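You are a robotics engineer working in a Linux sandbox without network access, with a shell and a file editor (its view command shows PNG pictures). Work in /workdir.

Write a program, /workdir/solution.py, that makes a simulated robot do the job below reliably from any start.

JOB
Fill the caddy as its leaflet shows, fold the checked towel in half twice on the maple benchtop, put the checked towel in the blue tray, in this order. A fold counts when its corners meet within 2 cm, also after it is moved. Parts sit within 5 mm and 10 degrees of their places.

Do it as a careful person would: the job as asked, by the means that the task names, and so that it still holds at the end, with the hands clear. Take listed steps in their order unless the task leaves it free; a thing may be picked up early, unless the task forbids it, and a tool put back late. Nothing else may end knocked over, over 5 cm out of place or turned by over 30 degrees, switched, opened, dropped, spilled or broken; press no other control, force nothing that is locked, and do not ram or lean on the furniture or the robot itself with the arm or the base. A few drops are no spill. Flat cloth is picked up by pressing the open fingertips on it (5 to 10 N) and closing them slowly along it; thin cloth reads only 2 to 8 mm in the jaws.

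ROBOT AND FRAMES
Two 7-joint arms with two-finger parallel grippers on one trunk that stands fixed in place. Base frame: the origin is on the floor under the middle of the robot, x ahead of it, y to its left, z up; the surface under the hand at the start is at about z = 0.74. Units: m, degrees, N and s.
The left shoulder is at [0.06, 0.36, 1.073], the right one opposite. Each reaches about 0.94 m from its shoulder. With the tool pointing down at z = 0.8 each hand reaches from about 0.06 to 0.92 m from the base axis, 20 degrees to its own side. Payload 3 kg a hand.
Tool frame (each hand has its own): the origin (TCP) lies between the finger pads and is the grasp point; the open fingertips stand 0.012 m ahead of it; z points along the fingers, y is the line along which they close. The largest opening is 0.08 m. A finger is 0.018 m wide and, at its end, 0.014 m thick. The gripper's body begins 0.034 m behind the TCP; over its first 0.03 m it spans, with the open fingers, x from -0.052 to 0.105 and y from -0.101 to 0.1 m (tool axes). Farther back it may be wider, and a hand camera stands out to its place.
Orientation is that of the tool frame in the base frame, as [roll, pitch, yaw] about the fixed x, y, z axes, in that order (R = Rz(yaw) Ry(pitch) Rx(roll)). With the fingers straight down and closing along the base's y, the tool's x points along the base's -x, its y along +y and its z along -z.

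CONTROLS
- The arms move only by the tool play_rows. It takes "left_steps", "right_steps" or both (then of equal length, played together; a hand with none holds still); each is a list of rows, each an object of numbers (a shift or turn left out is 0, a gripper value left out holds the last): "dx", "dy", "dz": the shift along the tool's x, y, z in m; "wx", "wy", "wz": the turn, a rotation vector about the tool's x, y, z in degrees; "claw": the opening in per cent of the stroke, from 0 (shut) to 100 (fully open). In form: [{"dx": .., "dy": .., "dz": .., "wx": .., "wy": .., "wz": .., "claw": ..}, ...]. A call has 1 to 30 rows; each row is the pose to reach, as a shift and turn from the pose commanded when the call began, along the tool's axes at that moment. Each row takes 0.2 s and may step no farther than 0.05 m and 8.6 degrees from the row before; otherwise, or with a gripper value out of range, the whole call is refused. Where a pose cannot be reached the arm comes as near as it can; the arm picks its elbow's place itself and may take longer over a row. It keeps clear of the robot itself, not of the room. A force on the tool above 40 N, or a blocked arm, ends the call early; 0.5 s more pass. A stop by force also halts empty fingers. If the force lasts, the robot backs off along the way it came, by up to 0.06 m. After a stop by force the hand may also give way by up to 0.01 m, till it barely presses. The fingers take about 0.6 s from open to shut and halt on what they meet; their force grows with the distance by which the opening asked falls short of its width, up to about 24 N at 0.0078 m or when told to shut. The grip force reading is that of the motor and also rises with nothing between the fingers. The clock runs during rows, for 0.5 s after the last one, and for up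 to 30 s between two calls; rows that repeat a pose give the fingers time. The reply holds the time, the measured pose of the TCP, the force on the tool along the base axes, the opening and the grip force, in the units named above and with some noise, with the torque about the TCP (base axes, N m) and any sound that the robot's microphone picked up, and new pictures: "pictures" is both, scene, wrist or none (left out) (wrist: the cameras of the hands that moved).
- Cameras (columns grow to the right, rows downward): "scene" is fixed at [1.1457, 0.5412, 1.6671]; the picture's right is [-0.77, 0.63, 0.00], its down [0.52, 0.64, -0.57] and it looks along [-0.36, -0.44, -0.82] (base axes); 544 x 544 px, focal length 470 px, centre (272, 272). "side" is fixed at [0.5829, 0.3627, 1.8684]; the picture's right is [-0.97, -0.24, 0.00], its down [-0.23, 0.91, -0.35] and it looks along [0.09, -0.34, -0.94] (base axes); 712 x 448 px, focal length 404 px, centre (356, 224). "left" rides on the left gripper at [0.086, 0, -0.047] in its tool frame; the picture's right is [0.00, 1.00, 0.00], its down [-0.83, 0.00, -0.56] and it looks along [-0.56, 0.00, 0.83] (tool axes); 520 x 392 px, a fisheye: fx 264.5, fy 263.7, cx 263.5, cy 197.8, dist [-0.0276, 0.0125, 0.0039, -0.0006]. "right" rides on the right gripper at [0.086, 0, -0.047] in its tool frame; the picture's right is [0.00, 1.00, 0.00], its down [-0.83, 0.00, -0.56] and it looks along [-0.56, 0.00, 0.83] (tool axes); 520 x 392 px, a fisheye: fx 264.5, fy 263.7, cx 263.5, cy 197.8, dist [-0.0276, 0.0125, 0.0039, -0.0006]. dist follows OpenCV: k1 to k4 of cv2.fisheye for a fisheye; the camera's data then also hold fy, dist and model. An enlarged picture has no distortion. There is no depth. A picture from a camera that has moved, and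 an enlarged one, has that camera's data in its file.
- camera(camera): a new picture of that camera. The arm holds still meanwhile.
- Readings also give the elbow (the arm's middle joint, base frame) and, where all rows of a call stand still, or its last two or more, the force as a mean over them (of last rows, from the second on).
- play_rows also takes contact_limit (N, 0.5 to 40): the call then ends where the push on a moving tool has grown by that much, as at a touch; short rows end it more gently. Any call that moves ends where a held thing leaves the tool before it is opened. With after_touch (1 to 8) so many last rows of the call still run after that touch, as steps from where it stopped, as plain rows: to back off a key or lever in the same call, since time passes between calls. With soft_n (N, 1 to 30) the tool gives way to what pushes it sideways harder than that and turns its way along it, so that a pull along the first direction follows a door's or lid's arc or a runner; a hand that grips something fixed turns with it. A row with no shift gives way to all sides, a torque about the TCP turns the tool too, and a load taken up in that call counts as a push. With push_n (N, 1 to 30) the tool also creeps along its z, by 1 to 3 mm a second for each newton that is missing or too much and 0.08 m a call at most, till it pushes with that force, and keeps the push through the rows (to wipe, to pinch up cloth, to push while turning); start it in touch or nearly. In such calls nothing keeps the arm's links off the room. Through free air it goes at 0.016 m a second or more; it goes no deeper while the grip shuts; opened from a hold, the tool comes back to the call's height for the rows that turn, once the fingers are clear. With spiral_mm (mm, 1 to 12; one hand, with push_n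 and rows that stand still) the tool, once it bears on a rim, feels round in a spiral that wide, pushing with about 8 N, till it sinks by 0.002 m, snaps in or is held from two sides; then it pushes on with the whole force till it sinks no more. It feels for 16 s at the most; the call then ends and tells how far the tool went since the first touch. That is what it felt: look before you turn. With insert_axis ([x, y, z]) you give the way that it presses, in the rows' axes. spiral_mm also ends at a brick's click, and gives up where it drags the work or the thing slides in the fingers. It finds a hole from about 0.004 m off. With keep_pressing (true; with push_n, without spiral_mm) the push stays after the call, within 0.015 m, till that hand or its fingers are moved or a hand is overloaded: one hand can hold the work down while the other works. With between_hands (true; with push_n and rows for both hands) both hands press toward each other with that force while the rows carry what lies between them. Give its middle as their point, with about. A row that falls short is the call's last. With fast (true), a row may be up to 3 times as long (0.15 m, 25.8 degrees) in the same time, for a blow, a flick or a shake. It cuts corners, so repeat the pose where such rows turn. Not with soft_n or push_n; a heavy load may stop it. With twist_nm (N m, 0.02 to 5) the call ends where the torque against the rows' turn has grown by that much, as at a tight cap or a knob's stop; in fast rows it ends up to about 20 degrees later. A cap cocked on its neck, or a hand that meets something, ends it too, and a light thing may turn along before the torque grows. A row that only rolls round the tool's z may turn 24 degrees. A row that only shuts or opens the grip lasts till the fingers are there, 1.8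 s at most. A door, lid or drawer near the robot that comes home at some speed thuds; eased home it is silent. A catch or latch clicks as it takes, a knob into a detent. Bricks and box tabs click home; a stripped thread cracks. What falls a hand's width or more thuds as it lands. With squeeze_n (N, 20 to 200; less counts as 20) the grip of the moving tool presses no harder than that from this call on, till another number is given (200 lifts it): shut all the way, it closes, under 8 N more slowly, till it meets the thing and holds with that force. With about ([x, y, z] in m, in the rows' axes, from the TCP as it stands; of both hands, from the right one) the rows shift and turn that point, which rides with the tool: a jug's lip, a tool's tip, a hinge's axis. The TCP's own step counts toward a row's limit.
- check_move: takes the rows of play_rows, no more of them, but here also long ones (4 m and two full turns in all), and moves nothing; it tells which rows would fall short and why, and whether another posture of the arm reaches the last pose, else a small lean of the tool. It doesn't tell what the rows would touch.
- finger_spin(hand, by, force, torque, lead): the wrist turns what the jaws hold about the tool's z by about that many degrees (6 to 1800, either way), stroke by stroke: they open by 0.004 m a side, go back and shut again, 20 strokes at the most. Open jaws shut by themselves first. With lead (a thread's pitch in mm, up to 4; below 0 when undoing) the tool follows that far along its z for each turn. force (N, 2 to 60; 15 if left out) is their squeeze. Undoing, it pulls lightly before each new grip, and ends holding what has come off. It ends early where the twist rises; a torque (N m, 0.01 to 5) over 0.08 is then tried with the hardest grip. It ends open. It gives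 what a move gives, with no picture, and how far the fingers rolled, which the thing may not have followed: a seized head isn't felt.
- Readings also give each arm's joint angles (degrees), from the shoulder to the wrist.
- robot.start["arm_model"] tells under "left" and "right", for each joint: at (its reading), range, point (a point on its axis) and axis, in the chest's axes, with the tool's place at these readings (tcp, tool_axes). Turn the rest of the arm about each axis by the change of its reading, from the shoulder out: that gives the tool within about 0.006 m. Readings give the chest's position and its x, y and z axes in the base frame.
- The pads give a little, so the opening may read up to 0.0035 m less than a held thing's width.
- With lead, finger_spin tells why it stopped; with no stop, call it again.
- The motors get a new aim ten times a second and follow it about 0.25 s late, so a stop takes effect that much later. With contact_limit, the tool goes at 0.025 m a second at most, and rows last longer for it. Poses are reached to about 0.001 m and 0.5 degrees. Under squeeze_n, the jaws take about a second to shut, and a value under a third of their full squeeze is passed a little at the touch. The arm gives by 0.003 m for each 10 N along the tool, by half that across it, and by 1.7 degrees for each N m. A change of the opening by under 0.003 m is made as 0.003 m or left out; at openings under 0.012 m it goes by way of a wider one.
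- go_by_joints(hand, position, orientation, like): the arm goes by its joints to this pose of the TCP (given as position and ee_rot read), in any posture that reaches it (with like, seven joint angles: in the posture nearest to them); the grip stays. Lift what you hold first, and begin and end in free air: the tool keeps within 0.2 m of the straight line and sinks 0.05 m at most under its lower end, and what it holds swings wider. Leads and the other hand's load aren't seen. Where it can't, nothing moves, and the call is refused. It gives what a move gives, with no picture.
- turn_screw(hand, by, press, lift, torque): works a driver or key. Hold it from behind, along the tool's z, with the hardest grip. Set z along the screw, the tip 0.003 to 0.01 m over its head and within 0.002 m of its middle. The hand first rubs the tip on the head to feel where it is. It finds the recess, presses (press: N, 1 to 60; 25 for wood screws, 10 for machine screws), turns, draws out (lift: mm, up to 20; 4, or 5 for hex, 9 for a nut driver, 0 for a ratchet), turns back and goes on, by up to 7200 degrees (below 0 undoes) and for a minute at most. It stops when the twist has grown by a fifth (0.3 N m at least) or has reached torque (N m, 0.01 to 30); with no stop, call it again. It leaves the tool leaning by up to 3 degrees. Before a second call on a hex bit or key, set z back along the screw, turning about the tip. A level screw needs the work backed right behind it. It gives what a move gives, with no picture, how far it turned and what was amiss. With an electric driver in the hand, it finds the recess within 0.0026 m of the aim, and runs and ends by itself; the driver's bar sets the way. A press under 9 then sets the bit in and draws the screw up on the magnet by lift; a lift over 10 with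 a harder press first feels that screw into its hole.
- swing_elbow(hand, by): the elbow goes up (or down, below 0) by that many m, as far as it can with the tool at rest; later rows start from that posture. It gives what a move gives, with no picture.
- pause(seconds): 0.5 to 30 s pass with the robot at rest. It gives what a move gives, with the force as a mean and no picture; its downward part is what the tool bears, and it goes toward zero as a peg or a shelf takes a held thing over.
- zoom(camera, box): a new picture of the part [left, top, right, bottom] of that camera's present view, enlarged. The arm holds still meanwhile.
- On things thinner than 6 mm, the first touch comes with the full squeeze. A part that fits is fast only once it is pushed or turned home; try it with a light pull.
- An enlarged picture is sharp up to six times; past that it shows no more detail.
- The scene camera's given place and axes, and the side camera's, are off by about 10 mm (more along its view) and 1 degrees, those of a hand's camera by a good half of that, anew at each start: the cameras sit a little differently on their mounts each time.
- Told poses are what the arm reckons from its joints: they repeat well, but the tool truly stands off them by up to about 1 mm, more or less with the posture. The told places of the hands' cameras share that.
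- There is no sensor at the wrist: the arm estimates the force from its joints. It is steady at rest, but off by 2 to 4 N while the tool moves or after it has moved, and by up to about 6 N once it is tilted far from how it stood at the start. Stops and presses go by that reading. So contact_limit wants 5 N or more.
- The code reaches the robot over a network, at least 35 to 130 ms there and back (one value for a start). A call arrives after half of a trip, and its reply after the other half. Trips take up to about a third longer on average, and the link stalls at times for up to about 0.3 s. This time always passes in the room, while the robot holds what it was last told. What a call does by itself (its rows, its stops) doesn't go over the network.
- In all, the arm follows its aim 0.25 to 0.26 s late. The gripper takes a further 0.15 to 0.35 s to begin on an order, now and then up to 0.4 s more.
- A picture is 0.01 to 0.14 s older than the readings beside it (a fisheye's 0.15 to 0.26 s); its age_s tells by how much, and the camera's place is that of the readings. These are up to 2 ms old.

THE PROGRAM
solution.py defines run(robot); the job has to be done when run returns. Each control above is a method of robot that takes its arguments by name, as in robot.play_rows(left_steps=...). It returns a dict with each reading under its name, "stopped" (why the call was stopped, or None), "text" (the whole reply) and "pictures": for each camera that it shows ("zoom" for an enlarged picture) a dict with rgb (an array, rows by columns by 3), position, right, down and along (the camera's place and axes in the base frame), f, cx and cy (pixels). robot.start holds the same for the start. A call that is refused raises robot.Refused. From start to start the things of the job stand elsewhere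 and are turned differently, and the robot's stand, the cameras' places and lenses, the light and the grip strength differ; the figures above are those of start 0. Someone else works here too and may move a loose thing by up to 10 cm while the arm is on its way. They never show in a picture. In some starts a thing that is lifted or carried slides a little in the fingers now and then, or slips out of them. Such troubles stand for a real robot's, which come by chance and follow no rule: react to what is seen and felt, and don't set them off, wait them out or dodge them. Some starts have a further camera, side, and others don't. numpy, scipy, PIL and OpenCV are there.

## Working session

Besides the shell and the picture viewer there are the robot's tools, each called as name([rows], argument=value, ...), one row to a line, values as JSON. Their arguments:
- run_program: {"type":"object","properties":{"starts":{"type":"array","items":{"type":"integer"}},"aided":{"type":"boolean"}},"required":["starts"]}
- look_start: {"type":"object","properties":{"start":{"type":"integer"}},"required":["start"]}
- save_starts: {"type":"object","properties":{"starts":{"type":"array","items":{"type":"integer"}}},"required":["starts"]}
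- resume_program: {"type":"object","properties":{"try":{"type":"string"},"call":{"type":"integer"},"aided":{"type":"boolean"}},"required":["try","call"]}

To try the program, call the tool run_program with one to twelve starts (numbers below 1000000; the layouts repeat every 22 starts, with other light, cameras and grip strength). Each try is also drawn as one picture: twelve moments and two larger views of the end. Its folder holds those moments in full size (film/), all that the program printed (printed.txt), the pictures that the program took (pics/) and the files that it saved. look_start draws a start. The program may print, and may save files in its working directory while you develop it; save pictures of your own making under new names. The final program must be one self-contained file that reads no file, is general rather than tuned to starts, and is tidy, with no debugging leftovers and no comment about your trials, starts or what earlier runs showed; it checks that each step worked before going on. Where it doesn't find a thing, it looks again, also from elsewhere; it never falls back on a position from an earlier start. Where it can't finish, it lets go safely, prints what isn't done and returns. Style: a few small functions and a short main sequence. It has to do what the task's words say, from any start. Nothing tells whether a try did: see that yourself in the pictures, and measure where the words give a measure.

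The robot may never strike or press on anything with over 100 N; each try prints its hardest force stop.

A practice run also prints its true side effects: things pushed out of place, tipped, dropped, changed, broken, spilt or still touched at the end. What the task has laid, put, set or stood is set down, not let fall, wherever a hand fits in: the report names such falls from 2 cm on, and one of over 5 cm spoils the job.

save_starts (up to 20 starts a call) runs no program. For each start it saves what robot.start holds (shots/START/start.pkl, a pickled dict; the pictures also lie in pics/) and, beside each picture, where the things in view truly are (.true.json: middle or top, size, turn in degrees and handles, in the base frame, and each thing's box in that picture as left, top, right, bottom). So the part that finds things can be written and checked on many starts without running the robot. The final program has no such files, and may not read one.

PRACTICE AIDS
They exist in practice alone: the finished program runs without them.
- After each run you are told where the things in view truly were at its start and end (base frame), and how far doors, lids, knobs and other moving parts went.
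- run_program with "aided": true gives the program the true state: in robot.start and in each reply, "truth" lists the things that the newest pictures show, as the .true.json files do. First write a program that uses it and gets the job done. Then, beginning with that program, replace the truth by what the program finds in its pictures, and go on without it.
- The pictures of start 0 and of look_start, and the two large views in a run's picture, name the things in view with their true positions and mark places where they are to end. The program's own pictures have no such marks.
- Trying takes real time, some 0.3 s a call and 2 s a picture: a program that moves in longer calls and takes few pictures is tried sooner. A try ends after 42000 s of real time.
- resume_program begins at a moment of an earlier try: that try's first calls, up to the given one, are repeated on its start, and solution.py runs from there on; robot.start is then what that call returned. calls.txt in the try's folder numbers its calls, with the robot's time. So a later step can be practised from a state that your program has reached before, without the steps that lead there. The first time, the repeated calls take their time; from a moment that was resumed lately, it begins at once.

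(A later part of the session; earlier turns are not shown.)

View /workdir/view/z.png

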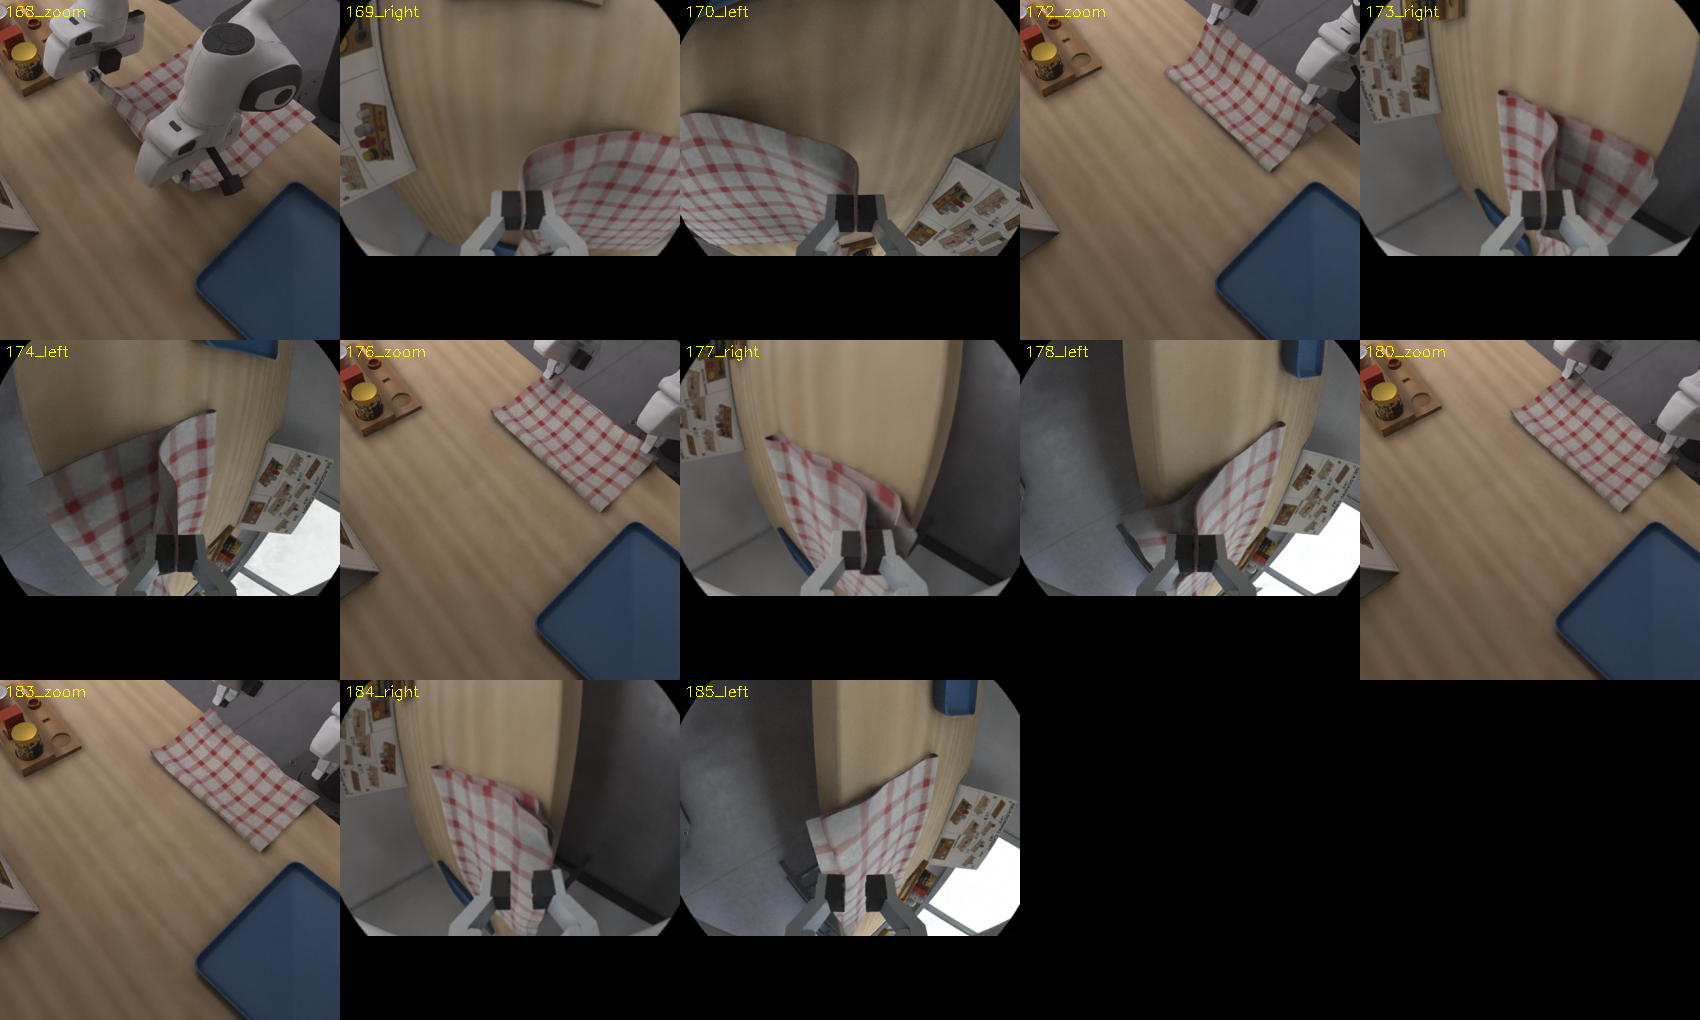

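```bash
cd /workdir; ls; ls dev; cat dev/base.py dev/cloth0.py dev/cloth1.py
```

```text
dev
pics
runs
shots
solution.py
start0
view
base.py
cloth0.py
cloth1.py
crop.py
e1.py
e10.py
e11.py
e12.py
e13.py
e14.py
e15.py
e16.py
e17.py
e18.py
e19.py
e2.py
e3.py
e4.py
e5.py
e6.py
e7.py
e8.py
e9.py
kin.py
mont.py
ortho1.py
ortho2.py
plan1.py
import numpy as np, cv2, pickle, time
from scipy.spatial.transform import Rotation as Rot
TABLE=0.74
SIDE={'left':1,'right':-1}
def rotation(pose):
    pose=np.asarray(pose,float)
    return Rot.from_euler('ZYX',pose[...,3:]+[180,0,180],degrees=True)
def turn(a):
    c,s=np.cos(np.radians(a)),np.sin(np.radians(a)); return np.array([[c,-s],[s,c]])
class Bot:
    def __init__(s,robot): s.robot=robot; s.r=robot.start; s.T={}; s.note(robot.start)
    def note(s,r):
        tr=r.get('truth') or []
        for t in (tr['things'] if isinstance(tr,dict) else tr): s.T[t['name']]=t
    def pose(s,h):
        ro,pi,ya=s.r[h+'_ee_rot']; low=-180-45*SIDE[h]
        return np.r_[s.r[h+'_position'],(ya-180-low)%360+low,pi,ro%360-180]
    def call(s,name,**k):
        r=getattr(s.robot,name)(**k)
        if 'left_position' in r: s.r=r
        if r.get('stopped'): print('   stopped:',r['stopped'][:75])
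        s.note(r)
        return r
    def rows(s,h,path,claws):
        p0=s.pose(h); back=rotation(p0).inv(); out=[]
        for p,c in zip(path,claws):
            row=dict(zip(('dx','dy','dz','wx','wy','wz'),map(float,np.r_[back.apply(p[:3]-p0[:3]),(back*rotation(p)).as_rotvec(degrees=True)])))
            if c is not None: row['claw']=float(c/0.08*100)
            out.append(row)
        return out
    def go(s,goals,step=0.04,claw=None,hold=0,**k):
        legs={h:np.vstack([s.pose(h),g]) for h,g in goals.items()}
        n=np.max([np.maximum(np.linalg.norm(np.diff(w[:,:3],axis=0),axis=1)/step,np.abs(np.diff(w[:,3:],axis=0)).sum(1)/7.5) for w in legs.values()],0)
        ts=np.concatenate([i+np.arange(1,m+1)/m for i,m in enumerate(np.maximum(np.ceil(n),1))]+[[len(n)]*hold])
        paths={h:np.array([np.interp(ts,np.arange(len(w)),c) for c in w.T]).T for h,w in legs.items()}
        for i in range(0,len(ts),30):
            r=s.call('play_rows',**{h+'_steps':s.rows(h,p[i:i+30],[claw]*30) for h,p in paths.items()},**k)
            if r['stopped']: break
        for h,p in paths.items():
            if not r['stopped'] and not k and np.linalg.norm(s.pose(h)[:3]-p[-1,:3])>0.009: print("SHORT",h,p[-1],s.pose(h),stretch(h,p[-1]))
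        return r
    def grip(s,hs,w,**k):
        return s.call('play_rows',**{h+'_steps':[{'claw':w/0.08*100}]*2 for h in hs.split()},**k)
    def show(s,tag,*hs):
        for h in hs: print(tag,'t',s.r['t'],h,s.pose(h).round(4).tolist(),'F',s.r[h+'_contact_force'],'w',s.r[h+'_gripper_width'],s.r[h+'_grip_force'],'q4,7',s.r[h+'_joint angles'][3::3])
    def towel(s,tag='',cam='scene',box=None):
        s.T.pop('checked towel',0)
        r=s.call('zoom',camera=cam,box=box) if box else s.call('camera',camera=cam)
        t=s.T.get('checked towel')
        if t:
            print(tag,'towel',t['own_corners'],t['lies_open'],t['top_z'],{k:v for k,v in t.items() if k not in('own_corners','lies_open','top_z','name','box','corners','centre')}); return np.array(t['own_corners'])
def up(p,dz): return np.asarray(p,float)+[0,0,dz,0,0,0]
def stretch(h,poses):
    poses=np.atleast_2d(poses); z=rotation(poses).apply([0,0,1])
    d=poses[:,:3]-0.207*z-[0.06,0.36*SIDE[h],1.073]
    a=(d*z).sum(1)
    return np.hypot(a,np.linalg.norm(d-a[:,None]*z,axis=1)-0.088)
BOX=[120,180,400,460]
def pinch(b,poses,w,force=7,n=10,quiet=True):
    b.go({h:[up(p,0.04)] for h,p in poses.items()},claw=w)
    for h,p in poses.items():
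        b.go({h:[up(p,0.012)]},step=0.02)
        b.go({h:[up(p,-0.008)]},step=0.004,contact_limit=5)
        if not quiet: b.show(' touch',h)
        b.call('play_rows',push_n=force,**{h+'_steps':[{'claw':w/0.08*100}]*3+[{'claw':w/0.08*100*(1-(i+1)/n)} for i in range(n)]+[{'claw':0}]*3})
        b.show(' pinched',h)
def goto(b,*ps,**k):
    b.go({h:[p[h] for p in ps] for h in ps[0]},**k); print('   t',b.r['t'],'w',b.r['left_gripper_width'],b.r['right_gripper_width'],'F',b.r['left_contact_force'],b.r['right_contact_force'])
def pair(x,y,z,a,half,yl=45,yr=135,pitch=0):
    d=turn(a)@[0,half]
    return {'left':[x+d[0],y+d[1],z,a+yl,pitch,0],'right':[x-d[0],y-d[1],z,a+yr,pitch,0]}
def leaning(h,x,y,z,yaw,limit=0.70):
    d=np.array([x-0.06,y-0.36*SIDE[h]]); d/=np.linalg.norm(d)
    for lean in range(0,61,2):
        R=Rot.from_rotvec(np.array([d[1],-d[0],0])*lean,degrees=True)*rotation([0,0,0,yaw,0,0])
        a,p,r=R.as_euler('ZYX',degrees=True)
        pose=np.array([x,y,z,yaw+(a-yaw)%360-180,p,r%360-180])
        if stretch(h,pose)[0]<limit: break
    return pose
def lpair(x,y,z,a,half,yl=45,yr=135):
    return {h:leaning(h,*p[:4]) for h,p in pair(x,y,z,a,half,yl,yr).items()}
def unpinch(b,h,w=0.044,force=4,slide=0.5):
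    b.go({h:[up(b.pose(h),-0.015)]},step=0.004,contact_limit=5)
    b.call('play_rows',push_n=force,**{h+'_steps':[{'claw':w/0.08*100*t,'dy':w*slide*t} for t in np.arange(1,9)/8]}); b.show(' unpinched',h)
def pinch2(b,poses,w=0.036,force=7,n=10,slide=0.0):
    b.go({h:[up(p,0.04),up(p,0.012)] for h,p in poses.items()},claw=w,step=0.03)
    for h,p in poses.items():
        b.go({h:[up(p,-0.008)]},step=0.004,contact_limit=5)
    t=np.r_[0,0,0,np.arange(1,n+1)/n,1,1,1]
    b.call('play_rows',push_n=force,**{h+'_steps':[{'claw':w/0.08*100*(1-s),'dy':-w*slide*s} for s in t] for h in poses})
    b.show(' pinched',*poses)
def unpinch2(b,hs,w=0.044,force=4,slide=0.5):
    for h in hs: b.go({h:[up(b.pose(h),-0.015)]},step=0.004,contact_limit=5)
    b.call('play_rows',push_n=force,**{h+'_steps':[{'claw':w/0.08*100*t,'dy':w*slide*t} for t in np.arange(1,9)/8] for h in hs}); b.show(' unpinched',*hs)
def ends(x,y,z,a,half,pl=0,pr=None):
    d=turn(a)@[0,half]
    return {'left':np.array([x+d[0],y+d[1],z,a-90,pl,0]),'right':np.array([x-d[0],y-d[1],z,a+90,pl if pr is None else pr,0])}
def can(b,ps):
    r=b.robot.check_move(**{h+'_steps':b.rows(h,[p[h] for p in ps],[None]*30) for h in ps[0]}); return r['text']
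```

```bash
cd /workdir; cat dev/e17.py dev/e19.py; cat dev/plan1.py dev/e3.py; cat dev/crop.py dev/mont.py
```

```text
def run(robot):
    b=Bot(robot); t0=time.time(); S,D=0.042,0.032
    b.go({'left':[[0.5,0.45,1.0,-180,0,0]]})
    c=b.towel('0','scene',BOX)
    R=np.array([c[0,0]+S,c[0,1]-D,0.753,0,0,0])
    b.go({'right':[up(R,0.1)]}); pinch2(b,{'right':R})
    b.call('camera',camera='right')
    goto(b,{'right':up(R,0.025)},{'right':[0.575,0.11,0.79,12,0,0]},step=0.015)
    c=b.towel('1','scene',BOX)
    d=c[3,:2]-c[0,:2]; a=np.degrees(np.arctan2(d[1],d[0])); print('a',a)
    L=np.r_[c[3,:2]+turn(a)@[-S,-D],0.753,a-180,0,0]; print(L,stretch('left',L))
    b.go({'left':[up(L,0.1)]}); pinch2(b,{'left':L})
    b.towel('1','scene',BOX); b.call('camera',camera='left')
    H=np.linalg.norm(b.pose('left')[:3]-b.pose('right')[:3])/2; print('H',H); H=0.154-S; Y=0.03
    P=lambda x,y,z,a:lpair(x,y,z,a,H,-90,90)
    goto(b,{h:up(b.pose(h),0.04) for h in SIDE},step=0.02)
    goto(b,P(0.68,0.10,0.90,-60),P(0.68,0.05,1.05,-30),P(0.68,Y,1.14,0),step=0.02)
    b.towel('3','scene',[120,40,480,400])
    goto(b,P(0.80,Y,1.14,0),P(0.92,Y,1.12,0),step=0.02)
    b.towel('0','scene',BOX)
    goto(b,P(0.91,Y,1.085,0),P(0.83,Y,1.045,0),step=0.012)
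    b.towel('1','scene',BOX)
    goto(b,P(0.745,Y,0.96,0),P(0.655,Y,0.87,0),P(0.575,Y,0.79,0),P(0.562,Y,0.765,0),step=0.015)
    b.towel('2','scene',BOX)
    for h in SIDE: b.go({h:[up(b.pose(h),-0.015)]},step=0.004,contact_limit=5)
    b.call('play_rows',push_n=4,**{h+'_steps':[{'claw':55*t,'dy':-SIDE[h]*0.022*t} for t in np.arange(1,9)/8] for h in SIDE}); b.show(' unpinched',*SIDE)
    goto(b,{h:up(b.pose(h),0.04) for h in SIDE},step=0.01)
    goto(b,{'left':[0.64,0.10,1.02,-30,-15,0],'right':[0.5,-0.25,1.0,90,0,0]},claw=0.08)
    b.towel('5','left',[80,10,450,380]); b.towel('5','side',[235,175,395,335])
    print(time.time()-t0,b.r['t'])
def face(h,x,y,z,tilt): return np.array([x,y,z,-90*SIDE[h],0,-tilt*SIDE[h]])
def run(robot):
    b=Bot(robot); t0=time.time()
    goto(b,{'right':face('right',0.5,-0.22,0.9,40)},{'right':face('right',0.5,-0.22,0.72,90)},claw=0)
    for z in (0.72,0.744):
        goto(b,{'right':face('right',0.515,-0.22,z,90)})
        b.go({'right':[face('right',0.545,-0.22,z,90)]},step=0.002,contact_limit=6); b.call('pause',seconds=0.5); b.show('touch','right')
        goto(b,{'right':face('right',0.51,-0.22,z,90)})
    c=b.towel('0','scene',BOX); S=0.016; GX=0.520
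    Y={'left':c[3,1]-S,'right':c[0,1]+S}; depth={'left':GX-c[3,0],'right':GX-c[0,0]}
    P=lambda x,z,t:{h:face(h,x,Y[h],z,t) for h in SIDE}
    goto(b,P(0.48,0.85,50),P(0.46,0.76,75),claw=0.045)
    goto(b,P(0.49,0.745,75),P(GX,0.743,75),step=0.01)
    b.grip('left right',0); b.show('grip',*SIDE)
    b.towel('1','scene',BOX)
    goto(b,P(0.53,0.80,60),P(0.55,0.95,20),P(0.48,1.12,0),P(0.48,0.93,0),step=0.03)
    goto(b,P(0.62,0.90,0),P(0.78,0.86,5),P(0.83,0.84,15),step=0.02)
    X={'left':0.83,'right':0.83}
    for i in range(3):
        c=b.towel('3','scene',BOX); b.call('camera',camera='right');b.call('camera',camera='left')
        over={h:np.hypot(0.54-c[k,0],0.742-c[k,2]) for h,k in(('left',2),('right',1))}; print(over)
        if max(over.values())<0.026: break
        X={h:X[h]+max(over[h]-0.023,0) for h in SIDE}
        goto(b,{h:face(h,X[h],Y[h],0.84,18) for h in SIDE},step=0.008)
    goto(b,P(0.73,0.88,0),P(0.63,0.86,20),P(0.57,0.82,45),step=0.02)
    c=b.towel('4','scene',BOX); b.call('camera',camera='right');b.call('camera',camera='left')
    G={'left':face('left',c[2,0]+depth['left']+0.002,c[2,1]-S,0.768,45),'right':face('right',c[1,0]+depth['right']+0.002,c[1,1]+S,0.768,45)}; print(G)
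    goto(b,{h:G[h]+[0.005,0,0.015,0,0,0] for h in G},G,step=0.01)
    b.towel('5','scene',BOX); b.call('camera',camera='right');b.call('camera',camera='left')
    b.grip('left right',0.012)
    b.towel('5','scene',BOX)
    goto(b,{h:b.pose(h)+[-0.03,0,0.02,0,0,0] for h in SIDE},step=0.008)
    b.towel('6','scene',BOX); b.call('camera',camera='right');b.call('camera',camera='left')
    print(time.time()-t0,b.r['t'])
def block(x,y,z,n=(3,3,3)):
    return np.stack(np.meshgrid(*[np.linspace(*r,k) for r,k in zip((x,y,z),n)]),-1).reshape(-1,3)
def hand_points(w):
    f=np.array([[x,s*(w/2+t),z] for s in(-1,1) for x in(-.01,0,.01) for t,z in((0,.012),(.014,.012),(.014,-.004),(.02,-.013),(.026,-.022),(.026,-.034))])
    return np.vstack([f,block((-.019,.019),(-.1,.1),(-.034,-.034),(3,17,1)),block((-.024,.024),(-.1,.1),(-.07,-.07),(2,11,1)),
        block((-.055,-.03),(-.018,.018),(-.046,-.083),(2,3,2)),[[x,y,z] for y in(-.014,0,.014) for x,z in((.098,-.049),(.077,-.062),(.111,-.07))]])
PARTS={'mustard':dict(name='wholegrain mustard pot',size=(.054,.054,.076),round=True,seat=(-.0896,.030,.006)),
 'tin':dict(name='cayenne tin',size=(.03,.043,.078),round=False,seat=(-.0255,.030,.006)),
 'starch':dict(name='cornstarch shaker',size=(.049,.049,.086),round=True,seat=(.0366,.030,.006)),
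 'salt':dict(name='small salt shaker',size=(.034,.034,.068),round=True,seat=(.1005,.030,.006)),
 'tbsp':dict(name='tablespoon scoop',size=(.09,.037,.02),round=False,seat=(-.0638,-.040,.008)),
 'tsp':dict(name='teaspoon scoop',size=(.079,.026,.016),round=False,seat=(.0628,-.040,.008))}
def clearance(pts,solids):
    gap=pts[...,2]-TABLE+0.01
    for (x,y,yaw),(a,b,h),rnd in solids:
        q=(pts[...,:2]-[x,y])@turn(yaw)
        if rnd: d=np.linalg.norm(q,axis=-1)-a/2
        else: d=(np.abs(q)-[a/2,b/2]).max(-1)
        gap=np.minimum(gap,np.maximum(d,pts[...,2]-TABLE-h))
    return gap.min(-1)
def score(poses,w,solids):
    pts=np.einsum('nij,kj->nki',rotation(poses).as_matrix(),hand_points(w))+poses[:,None,:3]
    gap=clearance(pts,solids)
    reach=0.717-stretch('right',poses)
    spin=poses[:,3]-np.degrees(np.arctan2(poses[:,1]+.36,poses[:,0]-.06))
    return np.where((spin>-105)&(spin<195),np.minimum(np.minimum(gap,reach*0.8),0.012),-1)
def seat_of(caddy,k):
    return np.r_[caddy[:2]+turn(caddy[2])@PARTS[k]['seat'][:2],caddy[2]]
def plan(k,where,caddy,done):
    P=PARTS[k]; a,b,h=P['size']; at=where[k]; seat=seat_of(caddy,k)
    solids=[(where[j],PARTS[j]['size'],PARTS[j]['round']) for j in where if j!=k and j not in done]
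    solids+=[(seat_of(caddy,j),np.add(PARTS[j]['size'],[0,0,PARTS[j]['seat'][2]]),PARTS[j]['round']) for j in done]
    solids+=[(np.r_[caddy[:2]+turn(caddy[2])@[0,.03],caddy[2]],(.26,.076,.026),False),(caddy,(.26,.136,.012),False)]
    if k in('tbsp','tsp'):
        w=0.012; opts=[(np.array([u,0]),h+0.004,[yaw],0,roll*s) for u in (0.005,0.015,0.025) for yaw,s in((180,1),(0,-1)) for roll in (10,15,20,25)]
    else:
        w=a; opts=[(np.zeros(2),h-0.009,np.arange(0,360,10) if P['round'] else [90,270],p,0) for p in range(-35,36,5)]
    best=None
    for off,z,yaws,pitch,roll in opts:
        ends=[]
        for (x,y,yaw),dz,op in((at,0,w+0.016),(seat,P['seat'][2],w+0.008)):
            xy=np.array([x,y])+turn(yaw)@off
            poses=np.array([[*xy,TABLE+z+dz,(yaw+t+135)%360-135,pitch,roll] for t in yaws])
            ends.append((poses,score(poses,op,solids)))
        (A,sa),(B,sb)=ends
        tot=np.minimum(sa[:,None],sb[None])+0.1*(sa[:,None]+sb[None])-1e-5*np.abs(A[:,None,3]-B[None,:,3])-4e-5*(abs(pitch)+abs(roll))-5e-6*np.abs(A[:,None,3])
        if not P['round']: tot=np.where(np.eye(len(A))>0,tot,-9)
        i,j=np.unravel_index(tot.argmax(),tot.shape)
        if best is None or tot[i,j]>best[0]: best=(tot[i,j],A[i],B[j],w,sa[i],sb[j])
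    return best
def truth_state(T):
    f=lambda n:np.r_[T[n]['centre'][:2],T[n]['yaw']]
    return {k:f(P['name']) for k,P in PARTS.items()},f('seasoning caddy')
def fill(b):
    h='right'; done=[]
    b.go({h:[[0.68,-0.28,1.0,0,0,0]]})
    for k,P in PARTS.items():
        b.call('camera',camera='right')
        where,caddy=truth_state(b.T)
        _,A,B,w,sa,sb=plan(k,where,caddy,done)
        print(k,where[k],A.round(3),B.round(3),sa,sb)
        b.go({h:[up(A,0.11)]},claw=min(w+0.016,0.08))
        b.call('camera',camera='right')
        where2,caddy=truth_state(b.T)
        if np.abs(where2[k]-where[k])[:2].max()>0.002:
            print('MOVED',where2[k]); where=where2
            _,A,B,w,sa,sb=plan(k,where,caddy,done)
            b.go({h:[up(A,0.11)]},claw=min(w+0.016,0.08))
        b.go({h:[up(A,0.02)]},step=0.03)
        b.go({h:[A]},step=0.01)
        b.grip(h,0); b.show(' grip',h)
        lift=0.10
        b.go({h:[up(A,lift),up(B,lift-0.006)]},step=0.025)
        b.go({h:[up(B,0.03)]},step=0.02)
        b.go({h:[up(B,0.026 if w>0.02 else 0.012)]},step=0.02)
        b.call('camera',camera='right'); b.show(' over',h); print('  ',b.T[P['name']],seat_of(caddy,k))
        b.go({h:[up(B,-0.005)]},step=0.004,contact_limit=6); b.show(' in',h)
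        b.grip(h,w+0.008)
        b.go({h:[up(b.pose(h),0.10)]},step=0.02)
        b.call('camera',camera='right'); t=b.T[P['name']]; print('  ',t,seat_of(truth_state(b.T)[1],k))
        done.append(k)
    b.go({h:[[0.65,-0.3,1.0,0,0,0]]})
def run(robot):
    b=Bot(robot); t0=time.time()
    fill(b); b.call('camera',camera='scene')
    print(time.time()-t0)
import sys,cv2,numpy as np,json
def load(f):
    p=json.load(open(f+'.json')); p['rgb']=cv2.imread(f+'.png'); return p
def proj(p,X):
    d=np.asarray(X)-np.array(p['position']); A=np.array([p['right'],p['down'],p['along']]); c=d@A.T
    xy=c[...,:2]/c[...,2:]
    if p.get('dist') is not None and len(p.get('dist')):
        r=np.linalg.norm(xy,axis=-1,keepdims=True)+1e-9; t=np.arctan(r); k=p['dist']
        xy=xy/r*t*(1+k[0]*t**2+k[1]*t**4+k[2]*t**6+k[3]*t**8)
    return xy*[p['f'],p.get('fy',p['f'])]+[p['cx'],p['cy']]
def crop(f,X,r=0.07,n=400):
    p=load(f); c=proj(p,X); s=p['f']*r/np.linalg.norm(np.array(X)-p['position'])
    g=np.linspace(-s,s,n); U,V=np.meshgrid(c[0]+g,c[1]+g)
    im=cv2.remap(p['rgb'],U.astype('f4'),V.astype('f4'),cv2.INTER_CUBIC); im=cv2.convertScaleAbs(im,alpha=1.3)
    cv2.circle(im,(n//2,n//2),3,(0,255,0),-1); cv2.putText(im,f[5:8]+f.split('/')[-1],(4,16),0,0.5,(0,255,255),1); return im
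def sheet(ims,cols=4):
    while len(ims)%cols: ims.append(np.zeros_like(ims[0]))
    cv2.imwrite('view/z.png',np.vstack([np.hstack(ims[i:i+cols]) for i in range(0,len(ims),cols)]))
import sys,cv2,numpy as np,glob
# usage: mont.py out cols size files...
out,cols,size=sys.argv[1],int(sys.argv[2]),int(sys.argv[3]); fs=sys.argv[4:]
ims=[]
for f in fs:
    im=cv2.imread(f); s=size/max(im.shape[:2]); im=cv2.resize(im,None,fx=s,fy=s,interpolation=cv2.INTER_AREA if s<1 else cv2.INTER_CUBIC)
    cv2.putText(im,f.split('/')[-1][:-4],(4,16),0,0.5,(0,255,255),1); ims.append(im)
H=max(i.shape[0] for i in ims)
ims=[cv2.copyMakeBorder(i,0,H-i.shape[0],0,size-i.shape[1],0) for i in ims]
while len(ims)%cols: ims.append(np.zeros_like(ims[0]))
cv2.imwrite(out,np.vstack([np.hstack(ims[i:i+cols]) for i in range(0,len(ims),cols)]))
```

View /workdir/start0/pics/000_scene.png

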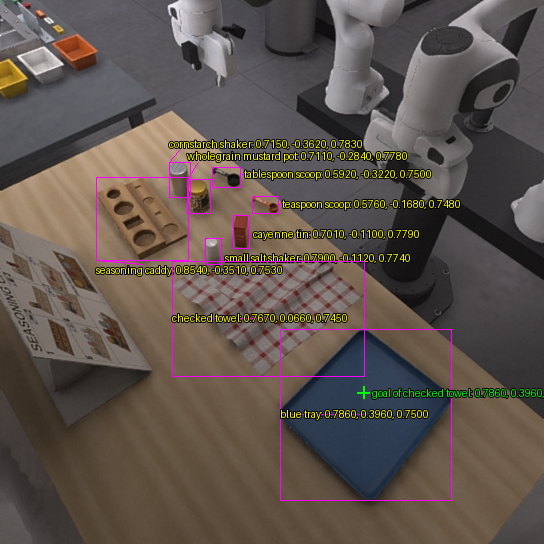

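```bash
cd /workdir; ls runs; ls runs/024_start0 runs/024_start0/pics runs/024_start0/film; cat runs/024_start0/printed.txt; cat shots/0/pics/000_scene.true.json | head -120
```

```text
003_start7
004_start0
005_start0
006_start0
007_start0
008_start0
009_start0
010_start0
011_start0
012_start0
013_start0
014_start0
015_start0
016_start0
017_start0
018_start0
019_start0
020_start0
021_start0
022_start0
023_start0
024_start0
runs/024_start0:
calls.txt
film
film.png
pics
printed.txt
solution.py

runs/024_start0/film:
00_175s.png
01_175s.png
02_185s.png
03_185s.png
04_195s.png
05_195s.png
06_209s.png
07_209s.png
08_222s.png
09_222s.png
10_222s.png
11_222s.png

runs/024_start0/pics:
155_zoom.json
155_zoom.png
160_zoom.json
160_zoom.png
164_zoom.json
164_zoom.png
165_right.json
165_right.png
166_left.json
166_left.png
168_zoom.json
168_zoom.png
169_right.json
169_right.png
170_left.json
170_left.png
172_zoom.json
172_zoom.png
173_right.json
173_right.png
174_left.json
174_left.png
176_zoom.json
176_zoom.png
177_right.json
177_right.png
178_left.json
178_left.png
180_zoom.json
180_zoom.png
183_zoom.json
183_zoom.png
184_right.json
184_right.png
185_left.json
185_left.png
   t 181.4 w 0.0799 0.0 F [1.0, -0.7, 0.5] [0.3, 0.0, 2.2]
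   t 182.2 w 0.0799 0.0 F [0.1, -0.3, 1.4] [-0.5, -0.7, 1.0]
   stopped: stopped in row 5 (right hand): the force on the tool changed by as much as 
touch t 184.8 right [0.5178, -0.2201, 0.7198, 89.9, 0.0, 90.0] F [0.0, 1.6, 1.5] w 0.0 19.1 q4,7 [141.9, 88.1]
   t 185.5 w 0.0799 0.0 F [1.3, -0.1, 0.3] [-0.4, 0.3, 1.8]
   t 186.3 w 0.0799 0.0 F [1.9, 0.2, -0.2] [-0.2, 0.4, 1.2]
   stopped: stopped in row 4 (right hand): the force on the tool changed by as much as 
touch t 188.7 right [0.5179, -0.2197, 0.7441, 89.9, 0.0, 90.0] F [0.2, 0.8, 1.6] w 0.0 18.9 q4,7 [144.8, 88.9]
   t 189.5 w 0.0799 0.0 F [1.9, 0.3, -0.3] [-0.4, 1.1, 1.5]
0 towel [[0.513, -0.126, 0.737], [0.869, -0.102, 0.741], [0.889, 0.198, 0.741], [0.513, 0.179, 0.734]] 1.0 0.748 {}
   t 194.6 w 0.0449 0.0449 F [2.4, 0.5, -2.2] [0.2, -0.6, 1.7]
   t 196.9 w 0.0449 0.0449 F [1.3, 0.2, -3.2] [2.0, 1.3, 2.4]
grip t 198.7 left [0.5186, 0.1631, 0.7436, -89.9, -0.1, -75.0] F [-1.7, -0.6, 1.6] w 0.0026 23.7 q4,7 [141.3, 89.3]
grip t 198.7 right [0.5185, -0.11, 0.7439, 90.0, 0.0, 75.1] F [-2.2, 0.2, 4.9] w 0.0023 23.5 q4,7 [137.3, 79.6]
1 towel [[0.511, -0.125, 0.746], [0.869, -0.102, 0.741], [0.889, 0.198, 0.741], [0.51, 0.179, 0.746]] 1.0 0.748 {}
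   t 204.4 w 0.002 0.002 F [0.9, -0.1, -0.2] [-0.1, -1.1, -1.2]
   t 209.2 w 0.002 0.002 F [0.9, 0.6, -1.2] [-0.6, 0.4, -0.5]
3 towel [[0.827, -0.127, 0.846], [0.52, -0.11, 0.749], [0.509, 0.195, 0.737], [0.827, 0.179, 0.847]] 0.85 0.847 {}
{'left': np.float64(0.03140063693621519), 'right': np.float64(0.021189620100417108)}
   t 210.4 w 0.002 0.002 F [-0.1, 0.7, -0.9] [-0.6, -0.1, 0.8]
3 towel [[0.828, -0.126, 0.848], [0.529, -0.109, 0.751], [0.517, 0.197, 0.742], [0.835, 0.179, 0.848]] 0.86 0.848 {}
{'left': np.float64(0.02300000000000002), 'right': np.float64(0.014212670403551907)}
   t 215.7 w 0.002 0.002 F [1.2, 0.1, -1.7] [0.7, -1.4, 0.7]
4 towel [[0.564, -0.125, 0.824], [0.529, -0.109, 0.751], [0.517, 0.197, 0.742], [0.564, 0.178, 0.824]] 0.53 0.824 {}
{'left': array([  0.526,   0.181,   0.768, -90.   ,   0.   , -45.   ]), 'right': array([ 0.538, -0.093,  0.768, 90.   ,  0.   , 45.   ])}
   t 218.2 w 0.002 0.002 F [0.8, -0.3, -1.3] [-1.8, -0.3, 2.2]
5 towel [[0.533, -0.108, 0.773], [0.533, -0.107, 0.751], [0.507, 0.198, 0.729], [0.52, 0.197, 0.774]] 0.5 0.774 {}
5 towel [[0.527, -0.109, 0.774], [0.533, -0.107, 0.751], [0.506, 0.198, 0.731], [0.52, 0.193, 0.771]] 0.51 0.774 {}
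   t 221.5 w 0.0119 0.0119 F [1.7, -1.3, -3.0] [-0.9, 0.9, 2.2]
6 towel [[0.519, -0.114, 0.759], [0.533, -0.107, 0.751], [0.505, 0.198, 0.733], [0.514, 0.198, 0.738]] 0.51 0.759 {}
142.31721663475037 221.5
{"time_s": 0.0, "things": [{"name": "seasoning caddy", "centre": [0.854, -0.351, 0.753], "size": [0.26, 0.136, 0.026], "yaw": -96.0, "tilt": 0, "foot_top_z": [0.74, 0.766], "box": [96, 177, 188, 260]}, {"name": "wholegrain mustard pot", "centre": [0.711, -0.284, 0.778], "size": [0.054, 0.054, 0.076], "yaw": -96.0, "tilt": 0, "foot_top_z": [0.74, 0.816], "box": [187, 179, 210, 213]}, {"name": "cayenne tin", "centre": [0.701, -0.11, 0.779], "size": [0.03, 0.043, 0.078], "yaw": -48.0, "tilt": 0, "foot_top_z": [0.74, 0.818], "box": [233, 215, 249, 248]}, {"name": "cornstarch shaker", "centre": [0.715, -0.362, 0.783], "size": [0.049, 0.049, 0.086], "yaw": -67.0, "tilt": 0, "foot_top_z": [0.74, 0.826], "box": [169, 162, 190, 197]}, {"name": "small salt shaker", "centre": [0.79, -0.112, 0.774], "size": [0.034, 0.034, 0.068], "yaw": -52.0, "tilt": 0, "foot_top_z": [0.74, 0.808], "box": [205, 238, 221, 264]}, {"name": "tablespoon scoop", "centre": [0.592, -0.322, 0.75], "size": [0.09, 0.037, 0.02], "yaw": -74.0, "tilt": 0, "foot_top_z": [0.74, 0.76], "box": [212, 167, 240, 187]}, {"name": "teaspoon scoop", "centre": [0.576, -0.168, 0.748], "size": [0.079, 0.026, 0.016], "yaw": -74.0, "tilt": 0, "foot_top_z": [0.74, 0.756], "box": [252, 196, 278, 213]}, {"name": "checked towel", "centre": [0.767, 0.066, 0.745], "corners": [[0.588, 0.092, 0.752], [0.916, -0.11, 0.741], [0.9, 0.207, 0.741], [0.588, 0.21, 0.744]], "top_z": 0.763, "own_corners": [[0.588, 0.21, 0.744], [0.809, 0.107, 0.763], [0.916, -0.11, 0.741], [0.9, 0.207, 0.741]], "lies_open": 0.65, "box": [172, 261, 364, 376]},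 {"name": "maple benchtop", "top": [0.93, 0.0, 0.74], "size": [1.38, 0.78], "yaw": -90.0}, {"name": "linen tray", "top": [0.786, 0.396, 0.744], "size": [0.223, 0.263], "yaw": -85.0}, {"name": "blue tray", "centre": [0.786, 0.396, 0.75], "size": [0.235, 0.275, 0.02], "yaw": -85.0, "tilt": 0, "foot_top_z": [0.74, 0.76], "box": [280, 329, 451, 500]}]}
```

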